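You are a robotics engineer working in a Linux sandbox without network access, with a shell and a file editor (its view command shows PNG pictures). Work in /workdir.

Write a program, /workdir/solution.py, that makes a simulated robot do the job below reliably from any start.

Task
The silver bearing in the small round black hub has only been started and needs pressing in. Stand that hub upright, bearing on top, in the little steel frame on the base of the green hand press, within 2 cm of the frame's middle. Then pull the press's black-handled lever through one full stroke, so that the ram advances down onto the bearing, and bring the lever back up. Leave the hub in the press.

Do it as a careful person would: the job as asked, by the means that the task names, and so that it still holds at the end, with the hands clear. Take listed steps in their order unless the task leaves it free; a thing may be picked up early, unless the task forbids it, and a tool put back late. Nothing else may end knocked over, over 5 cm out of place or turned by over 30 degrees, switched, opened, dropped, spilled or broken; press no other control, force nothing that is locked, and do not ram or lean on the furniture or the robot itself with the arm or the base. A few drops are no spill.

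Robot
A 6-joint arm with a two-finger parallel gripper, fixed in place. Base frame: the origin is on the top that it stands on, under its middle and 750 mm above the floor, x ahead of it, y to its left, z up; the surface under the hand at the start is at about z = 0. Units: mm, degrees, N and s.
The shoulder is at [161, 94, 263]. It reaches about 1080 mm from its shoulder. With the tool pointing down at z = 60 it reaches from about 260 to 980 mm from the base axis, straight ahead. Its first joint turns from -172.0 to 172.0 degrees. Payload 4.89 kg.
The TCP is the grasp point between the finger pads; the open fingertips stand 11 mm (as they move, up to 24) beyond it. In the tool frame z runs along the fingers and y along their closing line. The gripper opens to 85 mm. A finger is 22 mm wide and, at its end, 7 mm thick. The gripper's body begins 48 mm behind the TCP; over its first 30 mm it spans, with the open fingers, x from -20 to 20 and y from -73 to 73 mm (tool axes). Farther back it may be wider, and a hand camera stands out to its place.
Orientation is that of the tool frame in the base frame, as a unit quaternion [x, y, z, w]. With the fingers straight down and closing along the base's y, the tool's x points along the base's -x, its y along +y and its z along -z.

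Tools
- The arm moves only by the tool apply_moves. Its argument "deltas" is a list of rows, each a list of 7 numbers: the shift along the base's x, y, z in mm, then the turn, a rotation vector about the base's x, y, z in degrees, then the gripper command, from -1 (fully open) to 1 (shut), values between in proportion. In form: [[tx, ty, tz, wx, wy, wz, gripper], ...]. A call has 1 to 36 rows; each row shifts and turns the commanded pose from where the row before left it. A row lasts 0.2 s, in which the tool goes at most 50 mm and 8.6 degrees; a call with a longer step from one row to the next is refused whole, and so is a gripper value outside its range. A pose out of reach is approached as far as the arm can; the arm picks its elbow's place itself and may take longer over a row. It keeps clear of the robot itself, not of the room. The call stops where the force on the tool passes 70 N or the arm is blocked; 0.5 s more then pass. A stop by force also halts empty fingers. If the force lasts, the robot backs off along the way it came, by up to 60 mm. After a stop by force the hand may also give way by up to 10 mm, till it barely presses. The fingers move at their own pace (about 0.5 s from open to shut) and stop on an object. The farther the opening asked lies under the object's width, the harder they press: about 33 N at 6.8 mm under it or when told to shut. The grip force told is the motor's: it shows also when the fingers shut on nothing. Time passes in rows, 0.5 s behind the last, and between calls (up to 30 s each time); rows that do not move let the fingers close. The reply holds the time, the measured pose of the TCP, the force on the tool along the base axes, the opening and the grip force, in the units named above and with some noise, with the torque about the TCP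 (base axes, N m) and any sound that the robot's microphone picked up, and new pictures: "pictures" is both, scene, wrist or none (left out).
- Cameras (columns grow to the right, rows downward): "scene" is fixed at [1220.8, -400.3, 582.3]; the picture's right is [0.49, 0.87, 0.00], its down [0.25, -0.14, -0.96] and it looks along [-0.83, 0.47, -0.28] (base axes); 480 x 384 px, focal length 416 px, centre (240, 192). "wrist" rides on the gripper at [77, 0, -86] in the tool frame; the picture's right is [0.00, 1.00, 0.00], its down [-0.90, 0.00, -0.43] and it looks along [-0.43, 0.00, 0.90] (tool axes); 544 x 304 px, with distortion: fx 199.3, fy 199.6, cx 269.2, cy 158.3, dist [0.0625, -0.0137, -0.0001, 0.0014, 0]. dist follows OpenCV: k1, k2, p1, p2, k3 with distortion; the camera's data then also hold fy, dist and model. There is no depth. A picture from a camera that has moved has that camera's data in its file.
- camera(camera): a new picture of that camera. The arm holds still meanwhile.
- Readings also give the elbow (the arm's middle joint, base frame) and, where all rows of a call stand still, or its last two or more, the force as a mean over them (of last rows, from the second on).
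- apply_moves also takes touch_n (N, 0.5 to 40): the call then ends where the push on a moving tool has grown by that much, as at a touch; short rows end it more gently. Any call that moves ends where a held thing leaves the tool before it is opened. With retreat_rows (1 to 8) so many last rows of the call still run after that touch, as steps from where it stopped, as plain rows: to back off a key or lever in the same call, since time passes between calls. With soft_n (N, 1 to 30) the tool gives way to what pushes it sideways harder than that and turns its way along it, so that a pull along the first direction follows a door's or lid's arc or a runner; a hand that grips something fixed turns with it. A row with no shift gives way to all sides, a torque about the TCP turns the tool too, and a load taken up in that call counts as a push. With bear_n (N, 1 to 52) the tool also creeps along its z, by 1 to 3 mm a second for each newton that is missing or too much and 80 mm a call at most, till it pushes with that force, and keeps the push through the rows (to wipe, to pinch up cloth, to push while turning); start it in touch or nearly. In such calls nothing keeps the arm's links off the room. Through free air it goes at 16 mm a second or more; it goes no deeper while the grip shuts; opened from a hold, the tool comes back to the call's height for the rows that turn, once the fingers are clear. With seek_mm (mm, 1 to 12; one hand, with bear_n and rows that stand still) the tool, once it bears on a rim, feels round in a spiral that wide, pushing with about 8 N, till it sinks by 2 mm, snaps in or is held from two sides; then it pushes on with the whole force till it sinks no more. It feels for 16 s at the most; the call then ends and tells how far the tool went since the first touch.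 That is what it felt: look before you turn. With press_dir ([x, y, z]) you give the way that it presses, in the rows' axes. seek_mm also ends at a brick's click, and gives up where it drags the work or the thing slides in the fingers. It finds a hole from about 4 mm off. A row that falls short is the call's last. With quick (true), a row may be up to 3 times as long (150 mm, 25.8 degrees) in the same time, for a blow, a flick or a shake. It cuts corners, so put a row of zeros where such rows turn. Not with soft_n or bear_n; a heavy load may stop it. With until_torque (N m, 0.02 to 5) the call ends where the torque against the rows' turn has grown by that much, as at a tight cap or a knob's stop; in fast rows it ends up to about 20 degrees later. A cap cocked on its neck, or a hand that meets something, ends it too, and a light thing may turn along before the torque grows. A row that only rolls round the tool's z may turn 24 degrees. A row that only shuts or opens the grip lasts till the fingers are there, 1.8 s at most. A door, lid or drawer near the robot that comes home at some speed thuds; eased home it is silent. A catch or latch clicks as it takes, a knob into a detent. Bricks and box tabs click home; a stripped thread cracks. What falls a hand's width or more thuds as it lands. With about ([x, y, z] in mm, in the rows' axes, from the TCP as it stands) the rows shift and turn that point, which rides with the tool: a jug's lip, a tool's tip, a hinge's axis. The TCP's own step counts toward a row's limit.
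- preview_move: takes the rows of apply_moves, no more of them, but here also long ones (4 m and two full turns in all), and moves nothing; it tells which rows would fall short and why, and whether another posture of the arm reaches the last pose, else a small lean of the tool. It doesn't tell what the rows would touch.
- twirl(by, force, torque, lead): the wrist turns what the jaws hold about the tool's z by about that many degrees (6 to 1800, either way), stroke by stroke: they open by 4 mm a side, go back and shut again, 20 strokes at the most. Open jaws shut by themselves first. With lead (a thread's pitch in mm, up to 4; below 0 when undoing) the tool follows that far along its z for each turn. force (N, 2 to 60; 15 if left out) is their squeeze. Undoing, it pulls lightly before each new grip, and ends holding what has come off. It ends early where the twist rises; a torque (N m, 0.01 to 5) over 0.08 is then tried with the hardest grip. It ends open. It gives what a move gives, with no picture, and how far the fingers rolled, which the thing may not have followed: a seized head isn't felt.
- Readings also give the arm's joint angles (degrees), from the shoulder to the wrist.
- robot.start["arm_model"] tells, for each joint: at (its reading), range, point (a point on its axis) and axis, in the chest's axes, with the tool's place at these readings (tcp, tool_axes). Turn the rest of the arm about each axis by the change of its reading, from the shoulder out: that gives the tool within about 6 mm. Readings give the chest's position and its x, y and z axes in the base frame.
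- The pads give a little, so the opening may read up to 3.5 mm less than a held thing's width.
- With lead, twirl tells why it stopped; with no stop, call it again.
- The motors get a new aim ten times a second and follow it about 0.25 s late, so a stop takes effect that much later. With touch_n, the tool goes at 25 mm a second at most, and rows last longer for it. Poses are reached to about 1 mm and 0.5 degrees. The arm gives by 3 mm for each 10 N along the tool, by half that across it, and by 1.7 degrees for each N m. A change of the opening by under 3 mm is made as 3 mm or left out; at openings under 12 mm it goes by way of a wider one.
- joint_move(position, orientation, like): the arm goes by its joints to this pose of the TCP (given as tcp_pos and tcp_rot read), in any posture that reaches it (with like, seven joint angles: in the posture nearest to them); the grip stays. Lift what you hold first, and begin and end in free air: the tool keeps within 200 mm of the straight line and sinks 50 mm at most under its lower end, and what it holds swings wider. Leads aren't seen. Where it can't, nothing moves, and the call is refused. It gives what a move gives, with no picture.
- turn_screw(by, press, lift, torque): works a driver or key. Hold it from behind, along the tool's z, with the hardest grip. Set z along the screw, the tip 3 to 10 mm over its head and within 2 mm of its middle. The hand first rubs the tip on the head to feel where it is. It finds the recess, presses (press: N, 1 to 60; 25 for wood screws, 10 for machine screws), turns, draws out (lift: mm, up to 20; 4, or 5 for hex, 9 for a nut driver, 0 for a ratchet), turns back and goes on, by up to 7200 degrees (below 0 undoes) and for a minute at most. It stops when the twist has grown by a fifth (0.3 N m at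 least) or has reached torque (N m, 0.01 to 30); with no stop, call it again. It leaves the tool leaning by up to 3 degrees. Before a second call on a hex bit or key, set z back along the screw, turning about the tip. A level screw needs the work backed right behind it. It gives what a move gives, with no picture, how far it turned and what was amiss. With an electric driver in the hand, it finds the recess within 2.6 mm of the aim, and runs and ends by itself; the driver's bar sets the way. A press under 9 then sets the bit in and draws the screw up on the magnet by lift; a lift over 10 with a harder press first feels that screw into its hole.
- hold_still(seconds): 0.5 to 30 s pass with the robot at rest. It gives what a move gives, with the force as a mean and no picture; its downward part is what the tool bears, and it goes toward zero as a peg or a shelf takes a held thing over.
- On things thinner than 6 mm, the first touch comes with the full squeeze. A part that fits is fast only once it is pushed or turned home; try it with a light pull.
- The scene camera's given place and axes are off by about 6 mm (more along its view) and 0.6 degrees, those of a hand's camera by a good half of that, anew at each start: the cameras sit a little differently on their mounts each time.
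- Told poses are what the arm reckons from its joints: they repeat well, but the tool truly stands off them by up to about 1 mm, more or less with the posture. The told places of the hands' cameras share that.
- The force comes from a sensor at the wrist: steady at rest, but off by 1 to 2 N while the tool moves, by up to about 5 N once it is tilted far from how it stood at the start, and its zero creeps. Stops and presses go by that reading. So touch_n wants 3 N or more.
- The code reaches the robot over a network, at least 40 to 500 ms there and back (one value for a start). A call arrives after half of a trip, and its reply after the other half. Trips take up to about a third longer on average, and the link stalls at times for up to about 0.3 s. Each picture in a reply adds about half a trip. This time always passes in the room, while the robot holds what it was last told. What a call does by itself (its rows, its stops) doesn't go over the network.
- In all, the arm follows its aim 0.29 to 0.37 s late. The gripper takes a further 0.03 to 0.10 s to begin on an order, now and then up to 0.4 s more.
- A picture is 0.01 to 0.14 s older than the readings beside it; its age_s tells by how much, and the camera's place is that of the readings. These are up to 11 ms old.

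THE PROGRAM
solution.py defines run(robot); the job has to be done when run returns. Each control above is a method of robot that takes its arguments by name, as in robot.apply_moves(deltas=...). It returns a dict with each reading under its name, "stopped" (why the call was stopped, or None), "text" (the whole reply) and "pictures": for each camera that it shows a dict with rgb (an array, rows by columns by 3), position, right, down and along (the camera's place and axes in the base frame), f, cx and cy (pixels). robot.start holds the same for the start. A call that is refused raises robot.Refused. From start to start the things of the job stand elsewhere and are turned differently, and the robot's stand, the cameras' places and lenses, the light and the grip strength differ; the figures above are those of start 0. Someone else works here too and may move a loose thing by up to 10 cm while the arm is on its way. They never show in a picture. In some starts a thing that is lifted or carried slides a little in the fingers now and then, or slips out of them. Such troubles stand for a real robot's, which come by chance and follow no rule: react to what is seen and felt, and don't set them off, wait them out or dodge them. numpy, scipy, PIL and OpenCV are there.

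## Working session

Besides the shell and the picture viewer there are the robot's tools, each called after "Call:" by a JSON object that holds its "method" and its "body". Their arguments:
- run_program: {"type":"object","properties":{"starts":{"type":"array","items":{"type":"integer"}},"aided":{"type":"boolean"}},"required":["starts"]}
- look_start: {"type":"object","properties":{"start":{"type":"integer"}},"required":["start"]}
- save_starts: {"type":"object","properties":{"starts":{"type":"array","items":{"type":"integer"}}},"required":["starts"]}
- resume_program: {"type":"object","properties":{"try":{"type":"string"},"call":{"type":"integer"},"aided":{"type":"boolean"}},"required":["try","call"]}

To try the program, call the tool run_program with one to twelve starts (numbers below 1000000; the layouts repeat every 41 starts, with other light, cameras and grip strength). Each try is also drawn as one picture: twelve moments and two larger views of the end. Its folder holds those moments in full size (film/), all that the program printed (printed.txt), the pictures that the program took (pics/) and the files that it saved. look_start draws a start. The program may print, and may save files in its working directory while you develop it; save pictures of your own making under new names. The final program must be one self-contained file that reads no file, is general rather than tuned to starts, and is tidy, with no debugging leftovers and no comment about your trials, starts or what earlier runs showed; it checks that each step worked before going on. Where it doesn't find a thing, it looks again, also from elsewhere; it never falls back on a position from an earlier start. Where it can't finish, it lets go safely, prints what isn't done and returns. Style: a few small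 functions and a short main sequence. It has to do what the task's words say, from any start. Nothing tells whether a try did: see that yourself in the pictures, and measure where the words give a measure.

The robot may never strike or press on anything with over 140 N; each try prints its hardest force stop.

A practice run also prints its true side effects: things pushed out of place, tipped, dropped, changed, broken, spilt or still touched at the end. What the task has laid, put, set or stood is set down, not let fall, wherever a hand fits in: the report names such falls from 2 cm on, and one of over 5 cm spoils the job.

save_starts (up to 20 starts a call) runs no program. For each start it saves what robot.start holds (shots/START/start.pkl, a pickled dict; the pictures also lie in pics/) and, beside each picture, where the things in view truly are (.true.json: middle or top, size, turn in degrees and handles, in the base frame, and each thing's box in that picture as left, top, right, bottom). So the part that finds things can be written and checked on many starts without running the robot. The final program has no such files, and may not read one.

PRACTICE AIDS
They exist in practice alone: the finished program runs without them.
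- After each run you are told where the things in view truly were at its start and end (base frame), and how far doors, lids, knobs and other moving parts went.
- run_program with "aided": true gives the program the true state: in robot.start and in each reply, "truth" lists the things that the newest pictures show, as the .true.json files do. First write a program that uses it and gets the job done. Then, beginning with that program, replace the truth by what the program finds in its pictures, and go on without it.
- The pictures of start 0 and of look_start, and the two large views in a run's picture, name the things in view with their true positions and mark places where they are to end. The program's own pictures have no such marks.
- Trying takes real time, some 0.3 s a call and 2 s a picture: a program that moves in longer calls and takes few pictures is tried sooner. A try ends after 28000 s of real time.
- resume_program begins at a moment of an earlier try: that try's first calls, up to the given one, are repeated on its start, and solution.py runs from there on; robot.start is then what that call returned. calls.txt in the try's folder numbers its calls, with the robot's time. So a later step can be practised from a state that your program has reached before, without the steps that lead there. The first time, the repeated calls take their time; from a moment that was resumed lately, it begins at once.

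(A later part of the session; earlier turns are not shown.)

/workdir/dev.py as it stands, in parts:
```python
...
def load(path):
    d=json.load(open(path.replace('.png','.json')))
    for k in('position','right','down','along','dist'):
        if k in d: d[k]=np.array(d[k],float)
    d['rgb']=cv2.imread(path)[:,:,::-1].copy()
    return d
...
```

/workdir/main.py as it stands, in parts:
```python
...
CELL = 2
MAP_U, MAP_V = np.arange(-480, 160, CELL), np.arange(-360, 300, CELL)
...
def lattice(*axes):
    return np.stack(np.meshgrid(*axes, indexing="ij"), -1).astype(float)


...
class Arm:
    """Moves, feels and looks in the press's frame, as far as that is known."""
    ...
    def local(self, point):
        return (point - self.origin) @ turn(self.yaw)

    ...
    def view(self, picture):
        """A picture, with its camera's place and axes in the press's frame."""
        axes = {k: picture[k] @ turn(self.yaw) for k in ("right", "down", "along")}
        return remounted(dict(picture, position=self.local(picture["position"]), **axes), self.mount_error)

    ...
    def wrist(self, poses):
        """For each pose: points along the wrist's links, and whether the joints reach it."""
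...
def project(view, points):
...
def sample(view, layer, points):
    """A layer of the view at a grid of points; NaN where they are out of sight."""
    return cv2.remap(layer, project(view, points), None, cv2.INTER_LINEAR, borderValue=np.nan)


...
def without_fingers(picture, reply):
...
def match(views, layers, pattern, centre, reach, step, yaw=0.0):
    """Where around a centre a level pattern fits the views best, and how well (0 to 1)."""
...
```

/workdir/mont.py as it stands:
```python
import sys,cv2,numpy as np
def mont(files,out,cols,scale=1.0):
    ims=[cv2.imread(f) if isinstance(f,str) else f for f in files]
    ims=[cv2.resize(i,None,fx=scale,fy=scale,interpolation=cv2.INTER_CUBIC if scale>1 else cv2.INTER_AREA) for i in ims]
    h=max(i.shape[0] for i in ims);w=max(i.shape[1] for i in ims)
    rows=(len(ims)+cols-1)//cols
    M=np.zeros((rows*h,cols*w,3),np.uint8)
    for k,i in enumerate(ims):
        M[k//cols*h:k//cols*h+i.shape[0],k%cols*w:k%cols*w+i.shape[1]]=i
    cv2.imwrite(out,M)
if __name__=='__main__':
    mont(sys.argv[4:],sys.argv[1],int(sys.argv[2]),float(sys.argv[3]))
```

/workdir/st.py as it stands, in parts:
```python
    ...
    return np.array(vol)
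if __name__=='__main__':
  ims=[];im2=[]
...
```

```bash
cd /workdir && sed -n '/^align/,$p' runs/008_start22/log.txt | cut -c1-330 | head -40
```

```text
align [500.2, -370.8, 0.0] -0.08 [1.0, -0.0, -2.2, -0.1, -0.6, -0.1] (1.8s)
see_hub 14 near [-161.0, -31.0, 0.0] -> [48.6, 72.7, 0.0] score 0.76 (0.4s)
locate_hub [48.6, 72.7, 0.0] base [548.9, -298.2, 0.0] (2.8s)
best [36.2, 66.9, 31.0, 25.0, 58.0] gap -9.0 31
best [49.7, 75.8, 34.9, 70.0, -20.0] gap 0.0 432
choose_grasp [49.7, 75.8, 34.9, 70.0, -20.0] (0.0s)
   # 33 42.2 21 at [49.8, 75.1, 84.3] aim [49.7, 75.8, 84.9, 70.0, -20.0] F [-1.0, 1.1, 0.2] w 42.2 j [-36, 32, 0, 114, 151, 109, 73]  
   # 34 pic [([549.0, -297.0, 11.0], 0)]
see_hub 1 near [48.6, 72.7, 0.0] -> [49.0, 73.0, 0.0] score 0.91 (0.0s)
   # 35 45.3 6 at [50.4, 75.8, 42.1] aim [50.1, 76.0, 34.9, 70.0, -20.0] F [-2.5, 1.7, 1.8] w 42.2 j [-36, 37, 0, 114, 157, 109, 73]  
pick SETBACK the hand did not get through
   # 36 46.2 1 at [50.4, 75.8, 42.2] aim [50.1, 76.0, 41.9, 70.0, -20.0] F [-2.3, 1.9, 1.3] w 42.2 j [-36, 37, 0, 114, 157, 109, 73]  
   # 37 47.8 4 at [50.3, 75.8, 91.6] aim [50.1, 76.0, 91.9, 70.0, -20.0] F [-0.9, 1.1, -0.9] w 42.2 j [-36, 31, 0, 114, 150, 109, 73]  
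back_off None (0.0s)
   # 38 51.6 15 at [-209.9, -241.1, 287.2] aim [-209.3, -241.3, 287.1, 90.0, 29.7] F [1.1, -0.2, 0.9] w 42.2 j [-83, 41, 0, 55, 66, 86, 6]  
   # 39 52.9 2 at [-209.7, -241.1, 286.8] aim [-209.3, -241.3, 287.1, 90.0, 29.7] F [0.9, 0.0, 0.5] w 85.1 j [-83, 41, 0, 55, 66, 86, 6]  
   # 40 pic [([549.0, -297.0, 11.0], 0)]
   # 41 54.3 3 at [-136.9, -233.9, 316.9] aim [-137.1, -234.4, 317.5, 90.0, 28.9] F [1.1, -0.5, 0.2] w 85.1 j [-77, 43, 0, 46, 61, 84, 12]  
   # 42 pic [([549.0, -297.0, 11.0], 0)]
   # 43 55.9 3 at [-78.0, -187.7, 289.7] aim [-77.8, -188.3, 290.4, 90.0, 23.6] F [0.7, -0.7, 1.0] w 85.1 j [-72, 37, 0, 61, 75, 82, 17]  
   # 44 pic [([549.0, -297.0, 11.0], 0)]
   # 45 57.4 3 at [-47.8, -114.5, 326.7] aim [-47.1, -114.9, 326.9, 90.0, 15.1] F [0.6, -0.1, 0.1] w 85.1 j [-66, 24, 0, 75, 86, 84, 23]  
   # 46 pic [([549.0, -297.0, 11.0], 0)]
   # 47 58.8 3 at [-53.8, -32.4, 306.1] aim [-53.4, -32.9, 306.6, 90.0, 5.8] F [0.3, -0.1, 0.2] w 85.1 j [-61, 12, 0, 96, 103, 87, 29]  
   # 48 pic [([549.0, -297.0, 11.0], 0)]
   # 49 60.2 3 at [-95.3, 35.7, 345.9] aim [-95.0, 35.9, 346.4, 90.0, -1.8] F [0.3, 0.4, -0.2] w 85.1 j [-60, -3, 0, 108, 107, 91, 30]  
   # 50 pic [([549.0, -297.0, 11.0], 0)]
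   # 51 61.7 3 at [-160.4, 72.1, 321.8] aim [-160.7, 71.9, 322.1, 90.0, -5.7] F [0.1, 0.6, 0.1] w 85.1 j [-64, -14, 0, 122, 113, 92, 26]  
   # 52 pic [([549.0, -297.0, 11.0], 0)]
   # 53 63.1 3 at [-232.4, 64.7, 350.6] aim [-232.9, 64.5, 350.9, 90.0, -4.9] F [0.3, 0.7, -0.4] w 85.1 j [-76, -22, 0, 123, 106, 91, 14]  
   # 54 pic [([549.0, -297.0, 11.0], 0)]
   # 55 64.5 3 at [-292.2, 16.3, 313.2] aim [-292.2, 15.8, 313.4, 90.0, 0.4] F [0.1, 0.5, 0.0] w 85.1 j [-88, -15, 0, 123, 107, 90, 2]  
   # 56 pic [([549.0, -297.0, 11.0], 0)]
   # 57 66.0 3 at [-322.7, -59.3, 332.7] aim [-322.9, -59.8, 333.2, 90.0, 8.9] F [0.7, 0.6, 0.6] w 85.1 j [-92, -2, 0, 107, 96, 90, -2]  
   # 58 pic [([549.0, -297.0, 11.0], 0)]
   # 59 67.6 4 at [-316.4, -141.0, 293.3] aim [-316.6, -141.4, 294.3, 90.0, 18.2] F [0.8, 0.5, 0.6] w 85.1 j [-91, 16, 0, 92, 89, 90, -1]  
   # 60 pic [([549.0, -297.0, 11.0], 0)]
   # 61 69.0 3 at [-275.0, -207.2, 319.0] aim [-275.0, -207.5, 319.1, 90.0, 25.8] F [1.0, 0.1, 0.8] w 85.1 j [-87, 30, 0, 68, 72, 89, 2]  
   # 62 pic [([549.0, -297.0, 11.0], 0)]
see_hub 12 near [-161.0, -31.0, 0.0] -> [48.5, 72.7, 0.0] score 0.77 (0.3s)
```

```bash
cd /workdir && python3 - <<'E'
import re,json,numpy as np
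prev=np.zeros(3)
for l in open('runs/008_start0/log.txt'):
    m=re.match(r'\s+# (\d+) ([\d.]+) (\d+) at (\[.*?\]) aim (\[.*?\])',l)
    if m:
        a=np.array(json.loads(m[4]));b=np.array(json.loads(m[5]))
        d=a-b[:3]
        if int(m[3])>=4: print(m[1],m[3],np.round(d,1),end=' | ')
E
echo; grep -v '^   #' runs/008_start22/log.txt | cut -c1-150 | sed -n 8,100p; grep -n "short\|stop\|block" runs/008_start22/log.txt | head
```

```text
1 8 [-0.2  0.7  0.4] | 3 6 [0.7 0.4 0.1] | 5 14 [ 0.2  0.1 -0.8] | 25 4 [ 0.9  0.  -0.7] | 29 8 [ 0.3 -0.2 -0.6] | 31 8 [-0.2  0.4 -0.3] | 33 7 [-0.2  0.3 -0.1] | 35 6 [ 0.2  0.6 -0.3] | 38 9 [-0.4  0.4  0. ] | 40 32 [-0.1  0.9  0. ] | 42 4 [-0.3  0.8  0.1] | 43 12 [0.1 0.8 0.4] | 64 4 [ 0.6  0.1 -0.1] | 68 13 [1.4 1.  0.6] | 71 4 [1.  0.4 0.7] | 72 13 [ 0.6 -0.1  1.2] | 93 4 [1.3 0.2 0.7] | 97 13 [2.2 0.4 1.5] | 100 4 [2.4 0.1 0.9] | 101 13 [2.1 0.5 1.8] | 122 4 [2.1 0.  1. ] | 126 14 [2.  0.2 0.9] | 128 6 [1.7 0.  1. ] | 131 9 [ 1.6 -0.9  1.3] | 133 32 [ 2.7 -0.8  1.5] | 135 4 [ 2.5 -0.3  1.3] | 136 14 [ 2.6 -1.4  1.2] | 157 4 [ 2.6 -1.2  1.1] | 161 13 [ 2.9 -1.2  1. ] | 163 6 [ 2.7 -1.5  0.7] | 166 9 [ 2.5 -2.2  0.5] | 168 32 [ 2.4 -0.6  1.5] | 170 4 [ 2.4 -0.2  1.1] | 171 13 [ 2.9 -0.6  0.8] | 192 4 [ 3.3 -1.2  0.7] | 196 13 [ 3.4 -1.1  1.2] | 198 6 [ 3.2 -1.5  0.5] | 201 9 [ 2.8 -1.2  0.9] | 203 32 [ 3.5 -1.4  1.4] | 205 4 [ 3.1 -1.1  0.9] | 206 13 [ 3.2 -1.3  1.1] | 227 4 [ 4.2 -1.7  0.8] | 231 12 [ 4.3 -1.3  0.6] | 234 4 [ 4.  -1.5  0.5] | 235 12 [ 3.9 -1.9  0.6] | 256 4 [ 4.1 -1.3  0.2] | 260 12 [ 5.1 -2.5  0.1] | 262 6 [ 5.2 -2.5  0.7] | 265 23 [ 5.1 -3.2  0.5] | 268 10 [ 4.9 -3.3  5.8] | 270 4 [ 5.2 -3.   0.7] | 271 6 [ 5.2 -3.   0.3] | 274 4 [ 5.4 -2.9  0.3] | 275 13 [ 5.3 -3.4  0.3] | 296 4 [ 5.8 -3.9 -0.6] | 300 11 [ 6.2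 -3.2  1. ] | 302 7 [ 5.8 -3.1  0.3] | 305 13 [ 6.  -2.9 -0.1] | 307 9 [ 6.1 -3.5 -0.2] | 309 9 [ 6.1 -3.7 13.1] | 311 9 [ 6.2 -3.5 13. ] | 313 9 [ 5.7 -3.9 13.2] | 315 9 [ 5.6 -3.5 12.9] | 317 9 [ 6.2 -3.7 13. ] | 319 9 [ 4.7 -3.6 12.8] | 320 4 [ 6.5 -3.3  0.7] | 321 9 [ 5.9 -3.8 12.6] | 323 7 [ 6.  -2.9 -0.2] | 326 8 [ 5.8 -2.8 -0.2] | 329 4 [ 0.1 -0.1 -0.2] | 
see_hub 1 near [48.6, 72.7, 0.0] -> [49.0, 73.0, 0.0] score 0.91 (0.0s)
pick SETBACK the hand did not get through
back_off None (0.0s)
see_hub 12 near [-161.0, -31.0, 0.0] -> [48.5, 72.7, 0.0] score 0.77 (0.3s)
locate_hub [48.5, 72.7, 0.0] base [548.8, -298.2, 0.0] (2.6s)
best [36.1, 66.9, 31.0, 25.0, 58.0] gap -9.1 31
best [48.0, 74.2, 34.1, 110.0, -10.0] gap 0.0 432
choose_grasp [48.0, 74.2, 34.1, 110.0, -10.0] (0.0s)
see_hub 1 near [48.5, 72.7, 0.0] -> [49.4, 73.7, 0.0] score 0.89 (0.0s)
pick None (0.1s)
best [-381.7, -24.0, 31.0, 0.0, 58.0] gap 21.8 1384
see_hub 1 near [-367.4, -24.6, 49.6] -> [-366.9, -25.2, 49.6] score 0.75 (0.0s)
carry [-366.9, -23.5, 34.1, 0.0, -10.0] (0.1s)
lower -0.06070827361702413 (0.0s)
put_aside [-368.0, -24.0, 0.0] (0.2s)
best [-381.7, -24.0, 31.0, 0.0, 58.0] gap 21.8 31
choose_grasp [-381.7, -24.0, 31.0, 0.0, 58.0] (0.0s)
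pick SETBACK the hand did not get through
back_off None (0.0s)
back_off None (0.0s)
back_off None (0.0s)
back_off None (0.0s)
back_off None (0.0s)
back_off None (0.0s)
back_off None (0.0s)
back_off None (0.0s)
back_off None (0.0s)
```

```bash
cd /workdir && sed -n '/^put_aside/,$p' runs/008_start22/log.txt | cut -c1-330 | head -16; cat runs/008_start22/printed.txt | head -3
```

```text
put_aside [-368.0, -24.0, 0.0] (0.2s)
best [-381.7, -24.0, 31.0, 0.0, 58.0] gap 21.8 31
choose_grasp [-381.7, -24.0, 31.0, 0.0, 58.0] (0.0s)
   # 74 95.2 10 at [-371.3, -24.1, 83.1] aim [-381.7, -24.0, 81.0, 0.0, 58.0] F [1.2, 0.4, -0.7] w 42.2 j [-108, 13, 0, 140, 149, 77, 71]  
pick SETBACK the hand did not get through
   # 75 96.1 1 at [-371.3, -24.1, 83.1] aim [-381.7, -24.0, 81.0, 0.0, 58.0] F [1.1, 0.4, -0.6] w 42.2 j [-108, 13, 0, 140, 149, 77, 71]  
   # 76 97.0 4 at [-371.3, -24.1, 83.1] aim [-381.7, -24.0, 131.0, 0.0, 58.0] F [1.0, 0.8, -0.8] w 42.2 j [-108, 13, 0, 140, 149, 77, 71]  
back_off None (0.0s)
   # 77 100.4 13 at [-199.6, -241.1, 238.9] aim [-209.3, -241.3, 287.1, 90.0, 29.7] F [-0.9, 1.5, -0.3] w 42.2 j [-79, 22, 0, 100, 137, 93, 11]  
   # 78 101.3 1 at [-199.9, -241.2, 239.1] aim [-209.3, -241.3, 287.1, 90.0, 29.7] F [-0.9, 1.6, -0.4] w 42.2 j [-79, 22, 0, 101, 137, 93, 11]  
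   # 79 102.8 4 at [-259.6, -241.6, 239.0] aim [-269.3, -241.3, 287.1, 90.0, 29.7] F [-0.3, 1.3, -0.2] w 42.2 j [-85, 19, 0, 104, 138, 91, 5]  
back_off None (0.0s)
   # 80 104.2 3 at [-199.2, -240.9, 238.8] aim [-209.3, -241.3, 287.1, 90.0, 29.7] F [-0.7, 1.1, -0.5] w 42.2 j [-79, 22, 0, 101, 137, 93, 11]  
   # 81 105.1 1 at [-199.6, -241.1, 239.0] aim [-209.3, -241.3, 287.1, 90.0, 29.7] F [-0.8, 1.1, -0.5] w 42.2 j [-79, 22, 0, 101, 137, 93, 11]  
   # 82 106.6 4 at [-259.7, -241.3, 239.0] aim [-269.3, -241.3, 287.1, 90.0, 29.7] F [-0.6, 1.1, -0.3] w 42.2 j [-85, 19, 0, 104, 138, 91, 5]  
back_off None (0.0s)
Looking again, as the hand did not get through.
Looking again, as the hand did not get through.
Looking again, as the hand did not get through.
```

View /workdir/runs/008_start22/film.png

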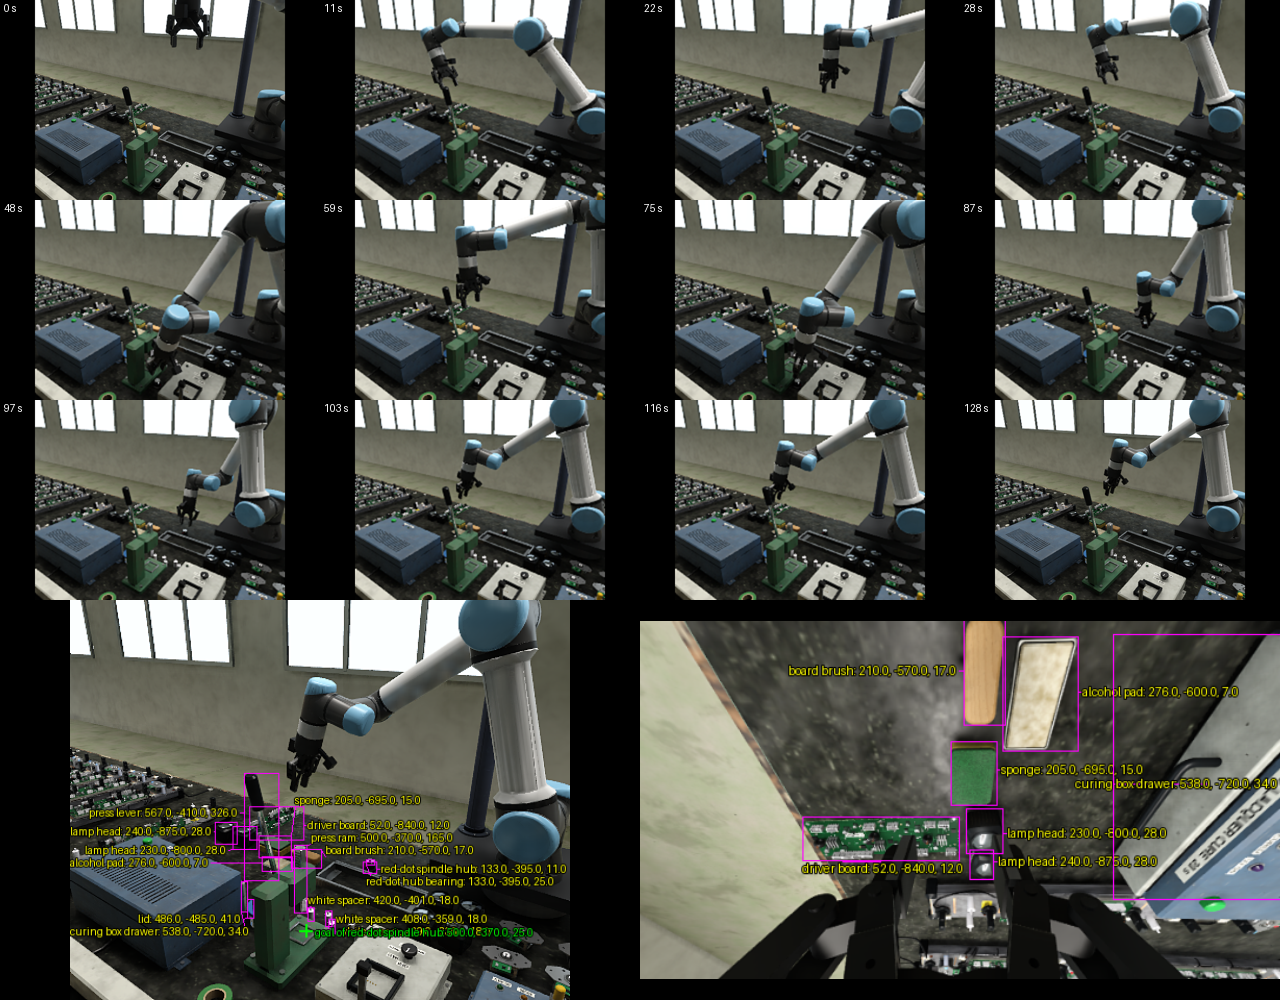

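```bash
cd /workdir && cat > solution.py <<'E'
import numpy as np
def run(robot):
    rows=[[-1.5,0,0,0,-6.8,0,0]]*10
    r=robot.preview_move(deltas=rows); print({k:v for k,v in r.items() if k!='pictures'})
    r=robot.preview_move(deltas=[[-15,0,0,0,-68,0,0]]); print(r['text'])
    r=robot.preview_move(deltas=[[100,0,50,0,0,0,0],[200,0,0,0,-68,0,0]]); print({k:v for k,v in r.items() if k!='pictures'})
    r=robot.preview_move(deltas=[[100,0,50,0,0,0,0],[2000,0,0,0,-68,0,0]]); print(r['text'])
    r=robot.apply_moves(deltas=rows); print({k:v for k,v in r.items() if k not in('pictures','truth')})
    print({k:v for k,v in robot.start.items() if k=='arm_model'})
E
```

```text
(no output)
```

Call:
{"method": "resume_program", "body": {"try": "008_start22", "call": 73, "aided": true}}

```text
start 22: the program crashed; ended at 94 s after 4 calls; force stops 0; side effects: none; picture: runs/009_start22/film.png
truly, at the start (base frame, mm): red-dot spindle hub middle [549.0, -297.0, 11.0], turned -6.0 degrees; press anvil top [500.0, -370.0, 25.0], turned -90.0 degrees; press lever middle [567.0, -410.0, 326.0], turned to -0.0 degrees (shut 0.0, open 110.0); press ram middle [500.0, -370.0, 165.0], slid to 0.0 (shut 0.0, open 50.0)
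truly, at the end (base frame, mm): red-dot spindle hub middle [133.0, -395.0, 11.0], turned -116.0 degrees; press anvil top [500.0, -370.0, 25.0], turned -90.0 degrees; press lever middle [567.0, -410.0, 326.0], turned to -0.0 degrees (shut 0.0, open 110.0); red-dot hub bearing middle [133.0, -395.0, 25.0], slid to 0.0 (shut 0.0, open 7.0); board brush middle [210.0, -570.0, 17.0], turned -90.0 degrees; alcohol pad middle [276.0, -600.0, 7.0], turned -90.0 degrees; lamp head middle [225.0, -155.0, 28.0], turned -84.0 degrees; white spacer middle [408.0, -359.0, 18.0], turned -90.0 degrees; white spacer middle [420.0, -401.0, 18.0], turned -90.0 degrees; white spacer middle [404.0, -298.0, 18.0], turned -90.0 degrees; lamp head middle [315.0, -165.0, 28.0], turned -87.0 degrees; white spacer middle [429.0, -336.0, 18.0], turned -90.0 degrees; sponge middle [205.0, -695.0, 15.0]; white spacer middle [418.0, -272.0, 18.0], turned -90.0 degrees; lamp head middle [220.0, -85.0, 28.0], turned -84.0 degrees; lamp head middle [310.0, -90.0, 28.0], turned -101.0 degrees
truly, parts that move: press lever turns from 0 (shut) to 110 (open) degrees: -0 at the start, -0 to -0 on the way, -0 at the end; press ram slides from 0 (shut) to 50 (open) mm: 0 at the start, 0 to 0 on the way, 0 at the end; motor clamp pads slides from 0 (shut) to 4 (open) mm: -0 at the start, -0 to -0 on the way, -0 at the end; motor clamp turns from 0 (shut) to 95 (open) degrees: 95 at the start, 95 to 95 on the way, 95 at the end; curing box drawer slides from 0 (shut) to 170 (open) mm: 0 at the start, 0 to 0 on the way, 0 at the end; curing box start button slides from 0 (shut) to 4 (open) mm: -0 at the start, -0 to -0 on the way, -0 at the end; red-dot hub bearing slides from 0 (shut) to 7 (open) mm: 0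 at the start, 0 to 0 on the way, 0 at the end; colour dial turns from 0 (shut) to 200 (open) degrees: 0 at the start, 0 to 0 on the way, 0 at the end
w': -0.0, 'shut_open': [0.0, 110.0]}, {'name': 'red-dot hub bearing', 'centre': [133.0, -395.0, 25.0], 'moves': 'slides', 'axis': [0.0, 0.0, -1.0], 'now': 0.0, 'shut_open': [0.0, 7.0]}, {'name': 'board brush', 'centre': [210.0, -570.0, 17.0], 'size': [95.0, 36.0, 34.0], 'yaw': -90.0, 'tilt': 0, 'foot_top_z': [0.0, 34.0]}, {'name': 'alcohol pad', 'centre': [276.0, -600.0, 7.0], 'size': [120.0, 60.0, 14.0], 'yaw': -90.0, 'tilt': 0, 'foot_top_z': [0.0, 14.0]}, {'name': 'lamp head', 'centre': [225.0, -155.0, 28.0], 'size': [56.0, 56.0, 56.0], 'yaw': -84.0, 'tilt': 0, 'foot_top_z': [0.0, 56.0]}, {'name': 'white spacer', 'centre': [399.0, -438.0, 18.0], 'size': [16.0, 15.0, 36.0], 'yaw': -90.0, 'tilt': 0, 'foot_top_z': [0.0, 36.0]}, {'name': 'white spacer', 'centre': [408.0, -359.0, 18.0], 'size': [16.0, 15.0, 36.0], 'yaw': -90.0, 'tilt': 0, 'foot_top_z': [0.0, 36.0]}, {'name': 'white spacer', 'centre': [420.0, -401.0, 18.0], 'size': [16.0, 15.0, 36.0], 'yaw': -90.0, 'tilt': 0, 'foot_top_z': [0.0, 36.0]}, {'name': 'white spacer', 'centre': [404.0, -298.0, 18.0], 'size': [16.0, 15.0, 36.0], 'yaw': -90.0, 'tilt': 0, 'foot_top_z': [0.0, 36.0]}, {'name': 'lamp head', 'centre': [315.0, -165.0, 28.0], 'size': [56.0, 56.0, 56.0], 'yaw': -87.0, 'tilt': 0, 'foot_top_z': [0.0, 56.0]}, {'name': 'white spacer', 'centre': [429.0, -336.0, 18.0], 'size': [16.0, 15.0, 36.0], 'yaw': -90.0, 'tilt': 0, 'foot_top_z': [0.0, 36.0]}, {'name': 'sponge', 'centre': [205.0, -695.0, 15.0], 'corners': [[232.0, -737.0, 27.0], [232.0, -653.0, 3.0], [178.0, -653.0, 27.0], [178.0, -737.0, 27.0]], 'top_z': 30.0}, {'name': 'white spacer', 'centre': [418.0, -272.0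, 18.0], 'size': [16.0, 15.0, 36.0], 'yaw': -90.0, 'tilt': 0, 'foot_top_z': [0.0, 36.0]}, {'name': 'lamp head', 'centre': [220.0, -85.0, 28.0], 'size': [56.0, 56.0, 56.0], 'yaw': -84.0, 'tilt': 0, 'foot_top_z': [0.0, 56.0]}]}
Traceback (most recent call last):
  File "solution.py", line 7, in run
    r=robot.preview_move(deltas=[[100,0,50,0,0,0,0],[2000,0,0,0,-68,0,0]]); print(r['text'])
Refused: 2000 is not a number from -1500 to 1500
```

```bash
cd /workdir && cut -c1-900 runs/009_start22/printed.txt | head -20
```

```text
{'stopped': None, 'text': "would fall short: row 4, 5, 6, 7, 8, 9, 10 (row 4: the arm would meet the robot's body; short by 1.0 mm and 4.0 degrees; no clear posture reaches the last pose from here; it does with the tool turned by [11.0, -21.0, 18.0] degrees about the base axes)", 'would fall short': "row 4, 5, 6, 7, 8, 9, 10 (row 4: the arm would meet the robot's body; short by 1.0 mm and 4.0 degrees; no clear posture reaches the last pose from here; it does with the tool turned by [11.0, -21.0, 18.0] degrees about the base axes)", 'truth': [{'name': 'red-dot spindle hub', 'centre': [133.0, -395.0, 11.0], 'size': [40.0, 40.0, 22.0], 'yaw': -116.0, 'tilt': 0, 'foot_top_z': [0.0, 22.0]}, {'name': 'press anvil', 'top': [500.0, -370.0, 25.0], 'size': [45.0, 45.0], 'yaw': -90.0}, {'name': 'press lever', 'centre': [567.0, -410.0, 326.0], 'handles': [[579.0, -410.0, 373.0]], 'moves': 'turns', '
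would fall short: row 1 (row 1: the arm would meet the robot's body; short by 10.0 mm and 45.0 degrees; no clear posture reaches the last pose from here; it does with the tool turned by [11.0, -21.0, 18.0] degrees about the base axes)
{'stopped': None, 'text': 'every row is in reach', 'every row is in reach': '', 'truth': [{'name': 'red-dot spindle hub', 'centre': [133.0, -395.0, 11.0], 'size': [40.0, 40.0, 22.0], 'yaw': -116.0, 'tilt': 0, 'foot_top_z': [0.0, 22.0]}, {'name': 'press anvil', 'top': [500.0, -370.0, 25.0], 'size': [45.0, 45.0], 'yaw': -90.0}, {'name': 'press lever', 'centre': [567.0, -410.0, 326.0], 'handles': [[579.0, -410.0, 373.0]], 'moves': 'turns', 'axis': [0.0, -1.0, 0.0], 'pivot': [528.0, -410.0, 168.0], 'now': -0.0, 'shut_open': [0.0, 110.0]}, {'name': 'red-dot hub bearing', 'centre': [133.0, -395.0, 25.0], 'moves': 'slides', 'axis': [0.0, 0.0, -1.0], 'now': 0.0, 'shut_open': [0.0, 7.0]}, {'name': 'board brush', 'centre': [210.0, -570.0, 17.0], 'size': [95.0, 36.0, 34.0], 'yaw': -90.0, 'tilt': 0, 'foot_top_z': [0.0, 34.0]}, {'name': 'alcohol pad', 'centre': [276.0, -600.0, 7.0], 'size': [120.0, 6
Traceback (most recent call last):
  File "solution.py", line 7, in run
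    r=robot.preview_move(deltas=[[100,0,50,0,0,0,0],[2000,0,0,0,-68,0,0]]); print(r['text'])
Refused: 2000 is not a number from -1500 to 1500
```

```bash
cd /workdir && cat > showmap.py <<'E'
import sys,pickle,cv2,numpy as np
from main import MAP_U,MAP_V,CELL
def draw(h,hub=None,s=2,label=''):
    im=cv2.applyColorMap(np.uint8(np.clip(h/80*255,0,255)),cv2.COLORMAP_TURBO)
    im=cv2.resize(im,None,fx=s,fy=s,interpolation=cv2.INTER_NEAREST)
    if hub is not None: cv2.circle(im,(int((hub[1]-MAP_V[0])/CELL*s+s/2),int((hub[0]-MAP_U[0])/CELL*s+s/2)),int(20/CELL*s),(255,255,255),1)
    im=im[::-1,::-1].copy()
    for u in range(-400,160,100): cv2.putText(im,str(u),(0,int((MAP_U[-1]-u)/CELL*s)+4),0,.4,(255,255,255))
    for v in range(-300,300,100): cv2.putText(im,str(v),(int((MAP_V[-1]-v)/CELL*s)-10,12),0,.4,(255,255,255))
    cv2.putText(im,label,(50,im.shape[0]-8),0,.6,(255,255,255))
    return im
if __name__=='__main__':
    ims=[]
    for f in sys.argv[2:]:
        d=pickle.load(open(f,'rb')); ims.append(draw(d['heights'],d['hub'],label=f[5:]))
    while len(ims)%3 and len(ims)>3: ims.append(ims[0]*0)
    cv2.imwrite(sys.argv[1],np.vstack([np.hstack(ims[i:i+3]) for i in range(0,len(ims),3)]))
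E
python3 showmap.py tmp/m.png runs/008_start0/map032.pkl runs/008_start22/map032.pkl runs/008_start5/map*.pkl
```

```text
(no output)
```

View /workdir/tmp/m.png

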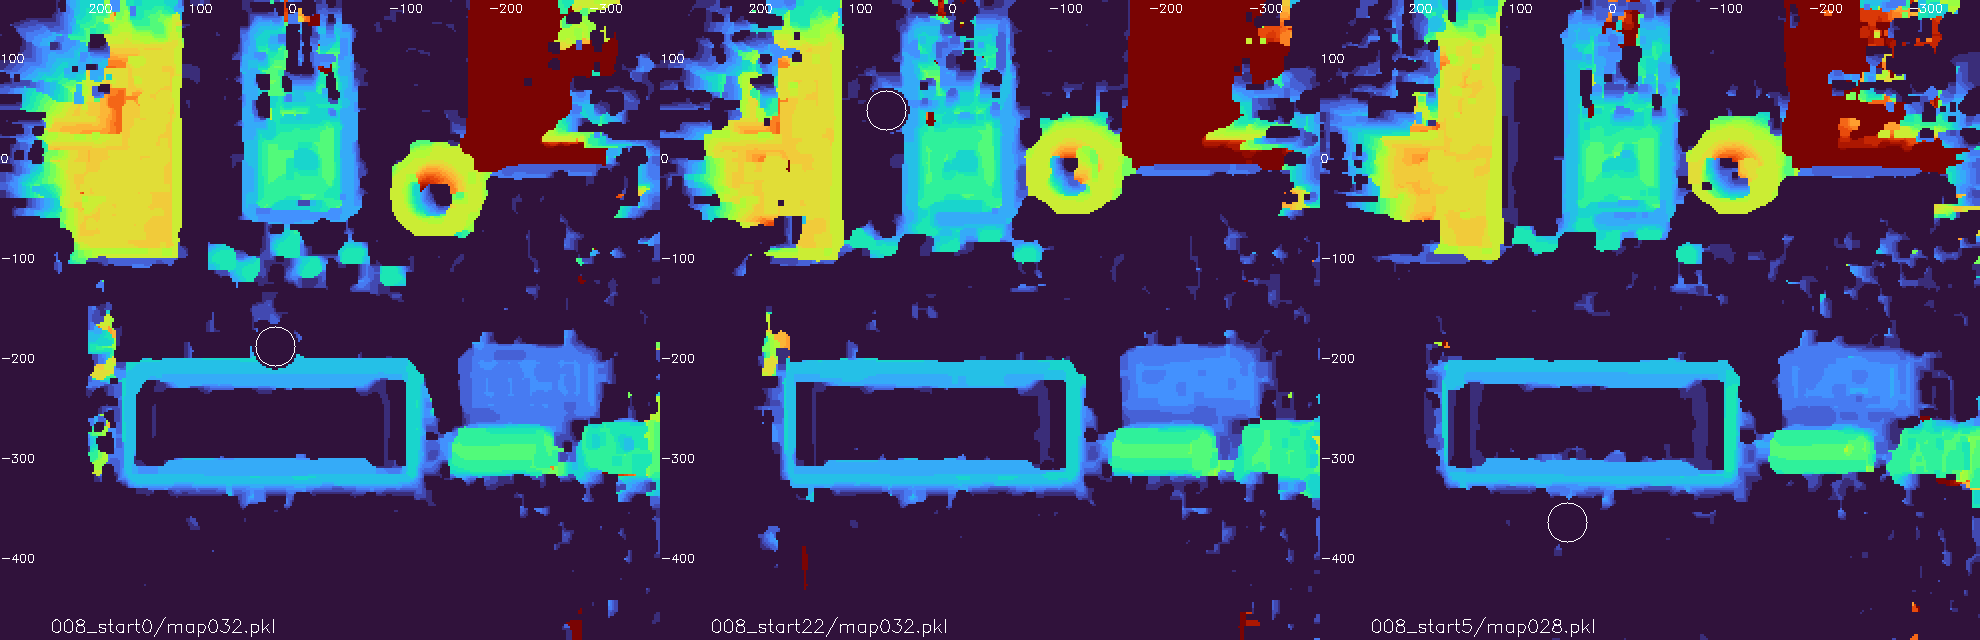

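```bash
cd /workdir && python3 - <<'E'
import cv2,numpy as np,glob
fs=[f'runs/008_start0/pics/{n}_wrist.png' for n in ('041','047','084','157','304','310','346')]
a=sorted(glob.glob('runs/008_start22/pics/*wrist.png')); b=sorted(glob.glob('runs/008_start5/pics/*wrist.png'))
fs+=[a[17],a[30],a[31],b[15],b[16]]
ims=[]
for f in fs:
    im=cv2.imread(f)[140:250,215:325]
    im=cv2.resize(im,None,fx=3.6,fy=3.6,interpolation=cv2.INTER_CUBIC)
    ims.append(np.uint8(255*(im/255.)**0.6))
cv2.imwrite('tmp/a.jpg',np.vstack([np.hstack(ims[i:i+4]) for i in (0,4,8)]))
E
```

```text
(no output)
```

View /workdir/tmp/a.jpg

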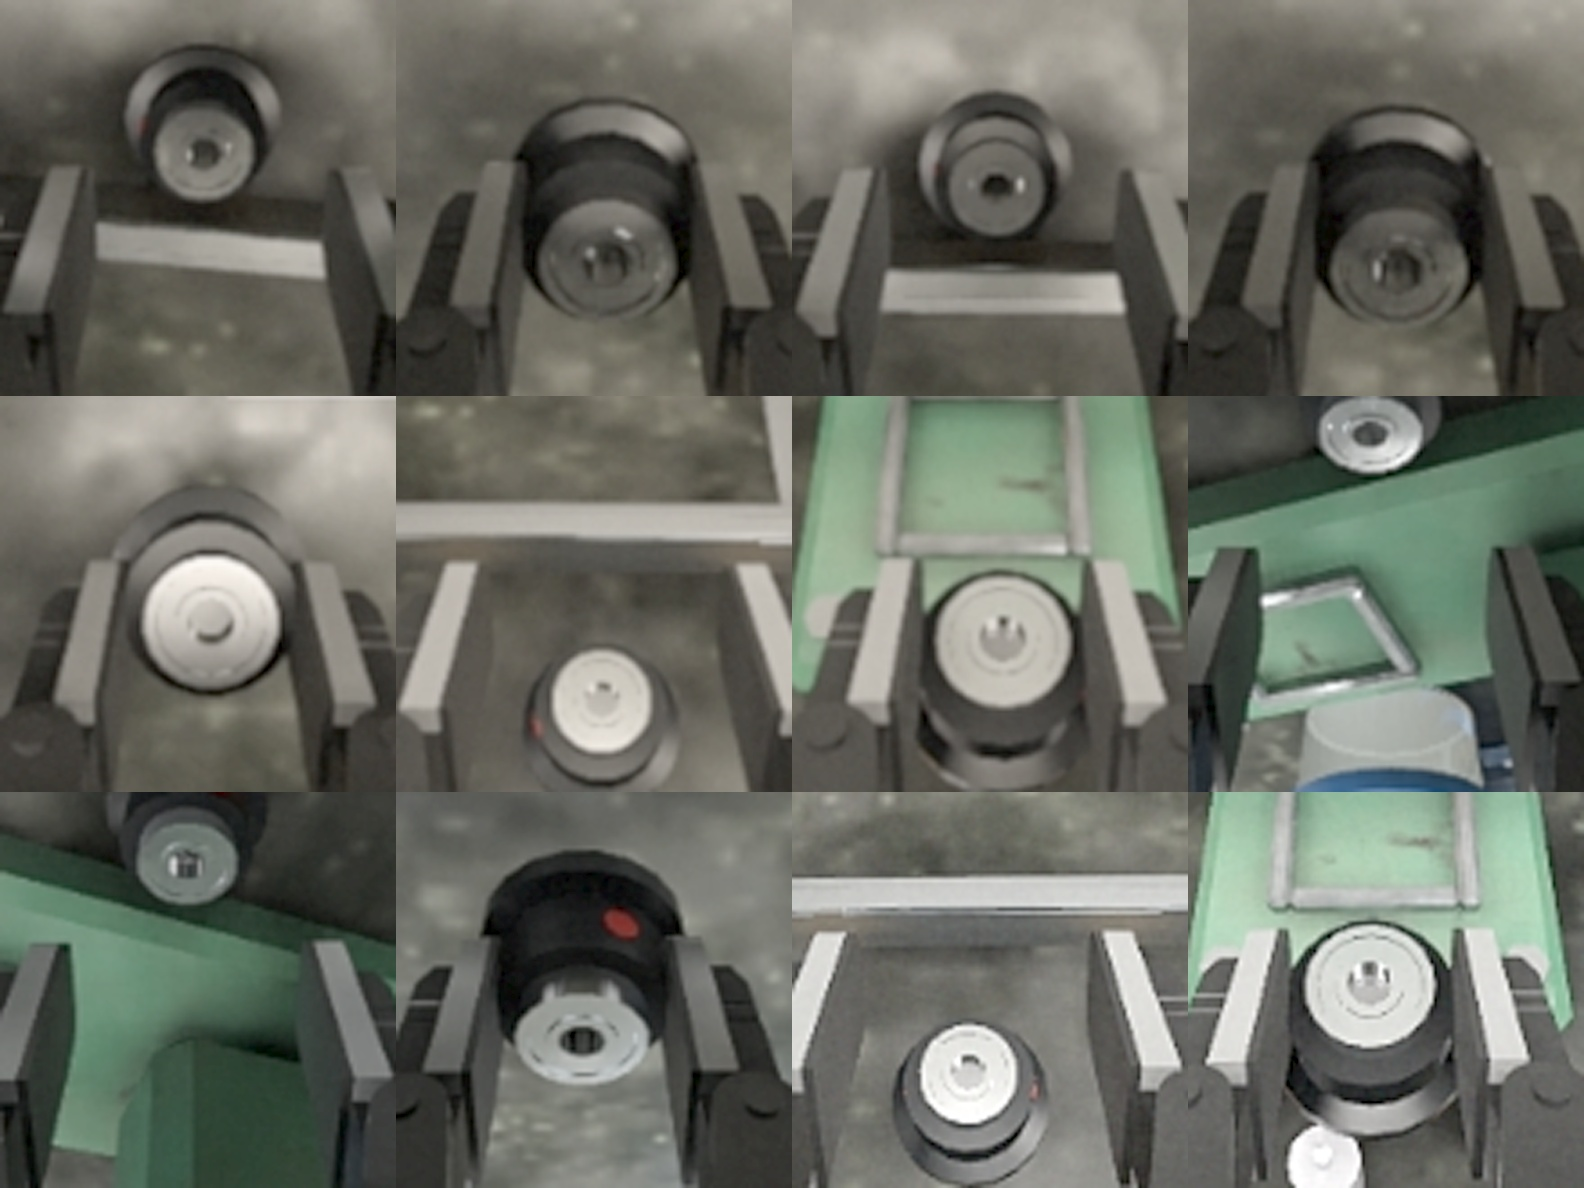

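```bash
cd /workdir && cat runs/008_start0/pics/041_wrist.json | head -c 700; echo; cat > data.py <<'E'
import glob,re,pickle,ast,numpy as np,cv2
from dev import load
import main as M
from scipy.spatial.transform import Rotation as Rot
CAM=np.array([[0,1,0],[-0.9026,0,-0.4305],[-0.4305,0,0.9026]])
def run(name):
    """list of dicts: view (press frame), truth foot, tilt, width, call"""
    fs=sorted(glob.glob(f'runs/{name}/pics/*_wrist.png'),key=lambda f:int(f.split('/')[-1].split('_')[0]))[1:]
    m=pickle.load(open(sorted(glob.glob(f'runs/{name}/map*.pkl'))[0],'rb'))
    arm=M.Arm.__new__(M.Arm); arm.origin,arm.yaw,arm.mount_error=m['origin'],m['yaw'],m['mount']
    out=[];w=85;aim=None
    for l in open(f'runs/{name}/log.txt'):
        k=re.search(r' w ([\d.]+) j',l)
        if k: w=float(k[1]); aim=ast.literal_eval(re.search(r'aim (\[.*?\])',l)[1])
        k=re.match(r'\s+# (\d+) pic (.*)',l)
        if k:
            p=load(fs[len(out)]); t=ast.literal_eval(k[2])
            R=np.array([p['right'],p['down'],p['along']]).T@CAM
            rep=dict(gripper_width=w,tcp_rot=Rot.from_matrix(R).as_quat(),tcp_pos=p['position']-R@[77,0,-86])
            out.append(dict(raw=p,pic=M.without_fingers(p,rep),call=int(k[1]),w=w,aim=np.array(aim),file=fs[len(out)],
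                 foot=arm.local(np.array(t[0][0]))-[0,0,11] if t else None,tilt=t[0][1] if t else None))
            out[-1]['view']=arm.view(out[-1]['pic'])
    return arm,out
E
cat > e1.py <<'E'
import data,main as M,numpy as np,cv2,time
from main import *
HUB=[(20,0,5),(15,5,22),(11,22,29)]
EDGES=[(20,0),(20,5),(15,5),(15,22),(11,29),(11,29),(3.5,29)]
def edge_field(view):
    grey=cv2.GaussianBlur(np.log(np.float32(view['rgb']).mean(2)+10),(3,3),0.7)
    g=cv2.Sobel(grey,-1,1,0)/8+1j*cv2.Sobel(grey,-1,0,1)/8
    g=np.nan_to_num(g)
    f=g*g/np.maximum(abs(g),1e-6)/np.sqrt(cv2.GaussianBlur(abs(g)**2,(0,0),2)+0.02**2)
    f[np.isnan(grey)]=np.nan
    return np.float32(np.dstack([f.real,f.imag]))
def outline(view,foot):
    a=np.radians(np.arange(0,360,10))
    ring=lambda d:np.concatenate([np.column_stack([r*np.cos(a+d),r*np.sin(a+d),z+0*a]) for r,z in EDGES])
    P=ring(0); ray=view['position']-foot-P; ray/=np.linalg.norm(ray,axis=1,keepdims=True)
    Q=P+ray*np.arange(1,40,1.)[:,None,None]
    hid=np.any([(np.hypot(Q[...,0],Q[...,1])<r)&(Q[...,2]>lo)&(Q[...,2]<hi) for r,lo,hi in HUB],(0,1))
    t=(project(view,ring(.05)+foot)-project(view,ring(-.05)+foot))@[1,1j]
    n=-(t/abs(t))**2
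    return P[~hid],np.column_stack([n.real,n.imag])[~hid]
def fit(views,foot,reach,rise=0,tilt=0):
    mods=[(v,edge_field(v),*outline(v,foot)) for v in views]
    def score(X):
        R=Rot.from_rotvec(np.pad(X[:,3:],((0,0),(0,1))),degrees=True).as_matrix()
        s=np.concatenate([(sample(v,f,P@R.transpose(0,2,1)+X[:,None,:3])*n).sum(-1) for v,f,P,n in mods],1)
        return np.nansum(s,1)/(np.isfinite(s).sum(1)+10)
    span=np.arange(-reach,reach+.1,.75)
    X=lattice(span,span,np.arange(-rise,rise+.1,2),[0],[0]).reshape(-1,5)+[*foot,0,0]
    S=score(X); x=X[S.argmax()]; second=S[np.hypot(*(X-x)[:,:2].T)>3].max()
    for st in (1,1,1,1,.5,.5,.5,.25,.25):
        X=x+st*lattice(*[[0,-1,1]]*5).reshape(-1,5)*[.7,.7,1.5*(rise>0),1.5*tilt,1.5*tilt]
        S=score(X); x=X[S.argmax()]
    return x,S.max(),second
def draw(d,x):
    P,n=outline(d['view'],x[:3]); R=Rot.from_rotvec([*x[3:],0],degrees=True)
    q=project(d['view'],R.apply(P)+x[:3]); c=np.int32(q.mean(0))-45
    im=cv2.warpAffine(d['raw']['rgb'][:,:,::-1],np.float32([[3,0,-3*c[0]],[0,3,-3*c[1]]]),(270,270),flags=cv2.INTER_CUBIC)
    im=np.uint8(255*(im/255.)**.6)
    for p in (q-c)*3: cv2.circle(im,tuple(np.int32(p*8).tolist()),6,(0,255,255),-1,cv2.LINE_AA,3)
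    return im
if __name__=='__main__':
  ims=[]
  np.set_printoptions(precision=1,suppress=True)
  for name in ('008_start0','008_start22','008_start5'):
    arm,D=data.run(name)
    for d in D:
        if d['w']<50 or (d['aim'][2]<140 and np.hypot(*d['foot'][:2])<10):
            t=time.time();x,s,s2=fit([d['view']],d['foot'],12)
            y,r,r2=fit([d['view']],d['foot'],12,8,1)
            n,ns,_=fit([d['view']],d['foot']+[35,0,0],12,8,1)
            print(name,d['call'],d['w'],d['aim'][4],x[:3]-d['foot'],'%.2f %.2f |'%(s,s2),y-[*d['foot'],0,0],'%.2f %.2f | %.2f'%(r,r2,ns),d['tilt'],'%.1fs'%(time.time()-t))
            ims.append(draw(d,y))
  while len(ims)%7: ims.append(ims[0]*0)
  cv2.imwrite('tmp/a.jpg',np.vstack([np.hstack(ims[i:i+7]) for i in range(0,len(ims),7)]))
E
python3 e1.py
```

```text
{"position": [504.3, 20.3, 183.1], "right": [0.7665, -0.6423, 0.0022], "down": [-0.6202, -0.7391, 0.2627], "along": [-0.1671, -0.2027, -0.9649], "f": 199.3, "cx": 269.2, "cy": 158.3, "fy": 199.6, "dist": [0.0625, -0.0137, -0.0001, 0.0014, 0], "model": "radial", "age_s": 0.045}
008_start0 34 42.5 10.0 [-0.2 -1.7  0. ] 1.05 0.46 | [ 0.1 -1.3  3.5  0.4  3. ] 1.10 0.93 | 0.19 0 0.4s
008_start0 39 30.8 10.0 [-0.2 -1.1  0. ] 0.66 0.34 | [-3.5 -0.6 -5.6  0.4  1.5] 0.81 0.65 | 0.25 0 0.3s
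008_start0 69 42.1 20.0 [-0.2 -1.7  0. ] 1.03 0.43 | [-0.2 -1.3 -0.8  0.8 -0.4] 1.03 0.72 | 0.23 0 0.3s
008_start0 98 42.1 20.0 [-0.3 -1.5  0. ] 1.08 0.46 | [-0.4 -1.3 -0.5  0.8  0. ] 1.09 0.75 | 0.21 0 0.2s
008_start0 127 42.1 10.0 [-0.2 -1.5  0. ] 1.09 0.45 | [-0.6 -1.3  1.2  0.8  2.2] 1.12 0.96 | 0.13 0 0.3s
008_start0 132 30.8 10.0 [-0.2 -1.1  0. ] 0.72 0.40 | [-3.2 -1.8 -6.4 -0.8  0.4] 0.80 0.66 | 0.24 0 0.2s
008_start0 162 42.1 10.0 [-0.6 -1.3  0. ] 1.07 0.48 | [-0.9 -1.   1.1  0.8  1.9] 1.10 0.91 | 0.15 0 0.3s
008_start0 167 31.2 10.0 [ 0.6 -0.8  0. ] 0.70 0.41 | [-3.6  0.  -7.5  0.4  1.1] 0.85 0.69 | 0.22 2 0.2s
008_start0 197 42.5 10.0 [-0.3 -1.3  0. ] 1.11 0.43 | [-0.3 -1.3  3.   0.   2.6] 1.14 0.94 | 0.18 0 0.3s
008_start0 202 30.8 10.0 [-0.4 -0.5  0. ] 0.72 0.41 | [-4.8  0.5 -7.2  0.8  1.9] 0.79 0.70 | 0.27 1 0.2s
008_start0 232 41.7 10.0 [-4.5 12.   0. ] 0.88 0.47 | [-4.5 11.3  1.9 -3.   1.5] 0.95 0.79 | 0.18 0 0.3s
008_start0 261 41.7 20.0 [ 0.3 -0.9  0. ] 0.93 0.37 | [-0.1 -0.8  4.1  0.  -0.8] 0.97 0.70 | 0.19 0 0.3s
008_start0 266 30.4 20.0 [-0.2 -0.8  0. ] 1.07 0.43 | [-0.2 -0.9  1.1 -0.4  0.8] 1.09 0.67 | 0.27 0 0.2s
008_start0 272 42.1 58.0 [ 0.  -1.7  0. ] 1.04 0.38 | [-0.2 -1.7  1.9  0.  -0.8] 1.05 0.62 | 0.25 0 0.3s
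008_start0 301 42.1 58.0 [ 0.  -1.5  0. ] 0.97 0.38 | [ 0.2 -1.3  2.2  0.8 -1.1] 0.99 0.57 | 0.24 0 0.3s
008_start0 306 30.0 58.0 [-0.2 -0.9  0. ] 0.90 0.38 | [ 1.3 -1.6 -0.6 -1.5 -3. ] 1.01 0.69 | 0.37 0 0.3s
008_start0 325 85.0 50.0 [-1.1  1.3  0. ] 0.71 0.49 | [ 3.1 -2.7 -3.2 -8.2 -3.8] 0.89 0.70 | 0.29 11 0.3s
008_start0 327 85.0 50.0 [-0.2  1.1  0. ] 0.64 0.46 | [ 4.8  2.7 -8.8 -8.6 -1.1] 0.81 0.66 | 0.22 11 0.2s
008_start22 34 42.2 -20.0 [ 0.2 -0.9  0. ] 1.04 0.41 | [ 0.  -1.3  1.2 -2.6  1.1] 1.09 1.02 | 0.24 0 0.2s
008_start22 64 41.9 -10.0 [ 0.8 -0.6  0. ] 0.84 0.48 | [ 1.5 -2.4 -0.5 -3.4 -1.5] 0.93 0.81 | 0.34 0 0.2s
008_start22 69 30.7 -10.0 [ 0.9 -0.2  0. ] 0.94 0.39 | [-4.  -0.5 -2.8 -0.8  3. ] 1.09 0.93 | 0.33 0 0.2s
008_start5 30 41.6 58.0 [ 0.6 -0.6  0. ] 1.10 0.39 | [ 0.6 -0.6  0.8  0.  -0.4] 1.11 0.70 | 0.22 0 0.2s
008_start5 35 30.8 58.0 [1.1 0.  0. ] 0.87 0.38 | [ 2.8 -0.5 -2.1 -1.1 -2.2] 1.04 0.71 | 0.32 0 0.2s
008_start5 42 85.3 50.0 [-0.6 -0.6  0. ] 0.80 0.45 | [ 4.1 -0.3 -4.1  0.  -3.8] 0.89 0.80 | 0.30 0 0.2s
008_start5 44 85.3 50.0 [-0.6 -0.2  0. ] 0.79 0.48 | [ 2.5  3.5 -3.5  3.  -2.2] 0.84 0.80 | 0.31 0 0.2s
008_start5 72 85.3 50.0 [-5.4 -0.4  0. ] 0.75 0.52 | [ 2.8 -0.6 -9.1  0.  -3.8] 0.87 0.76 | 0.28 0 0.2s
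008_start5 74 85.3 50.0 [-3.8 -4.7  0. ] 0.89 0.59 | [  2.5   3.6 -10.6   2.6  -2.2] 0.98 0.90 | 0.28 0 0.2s
```

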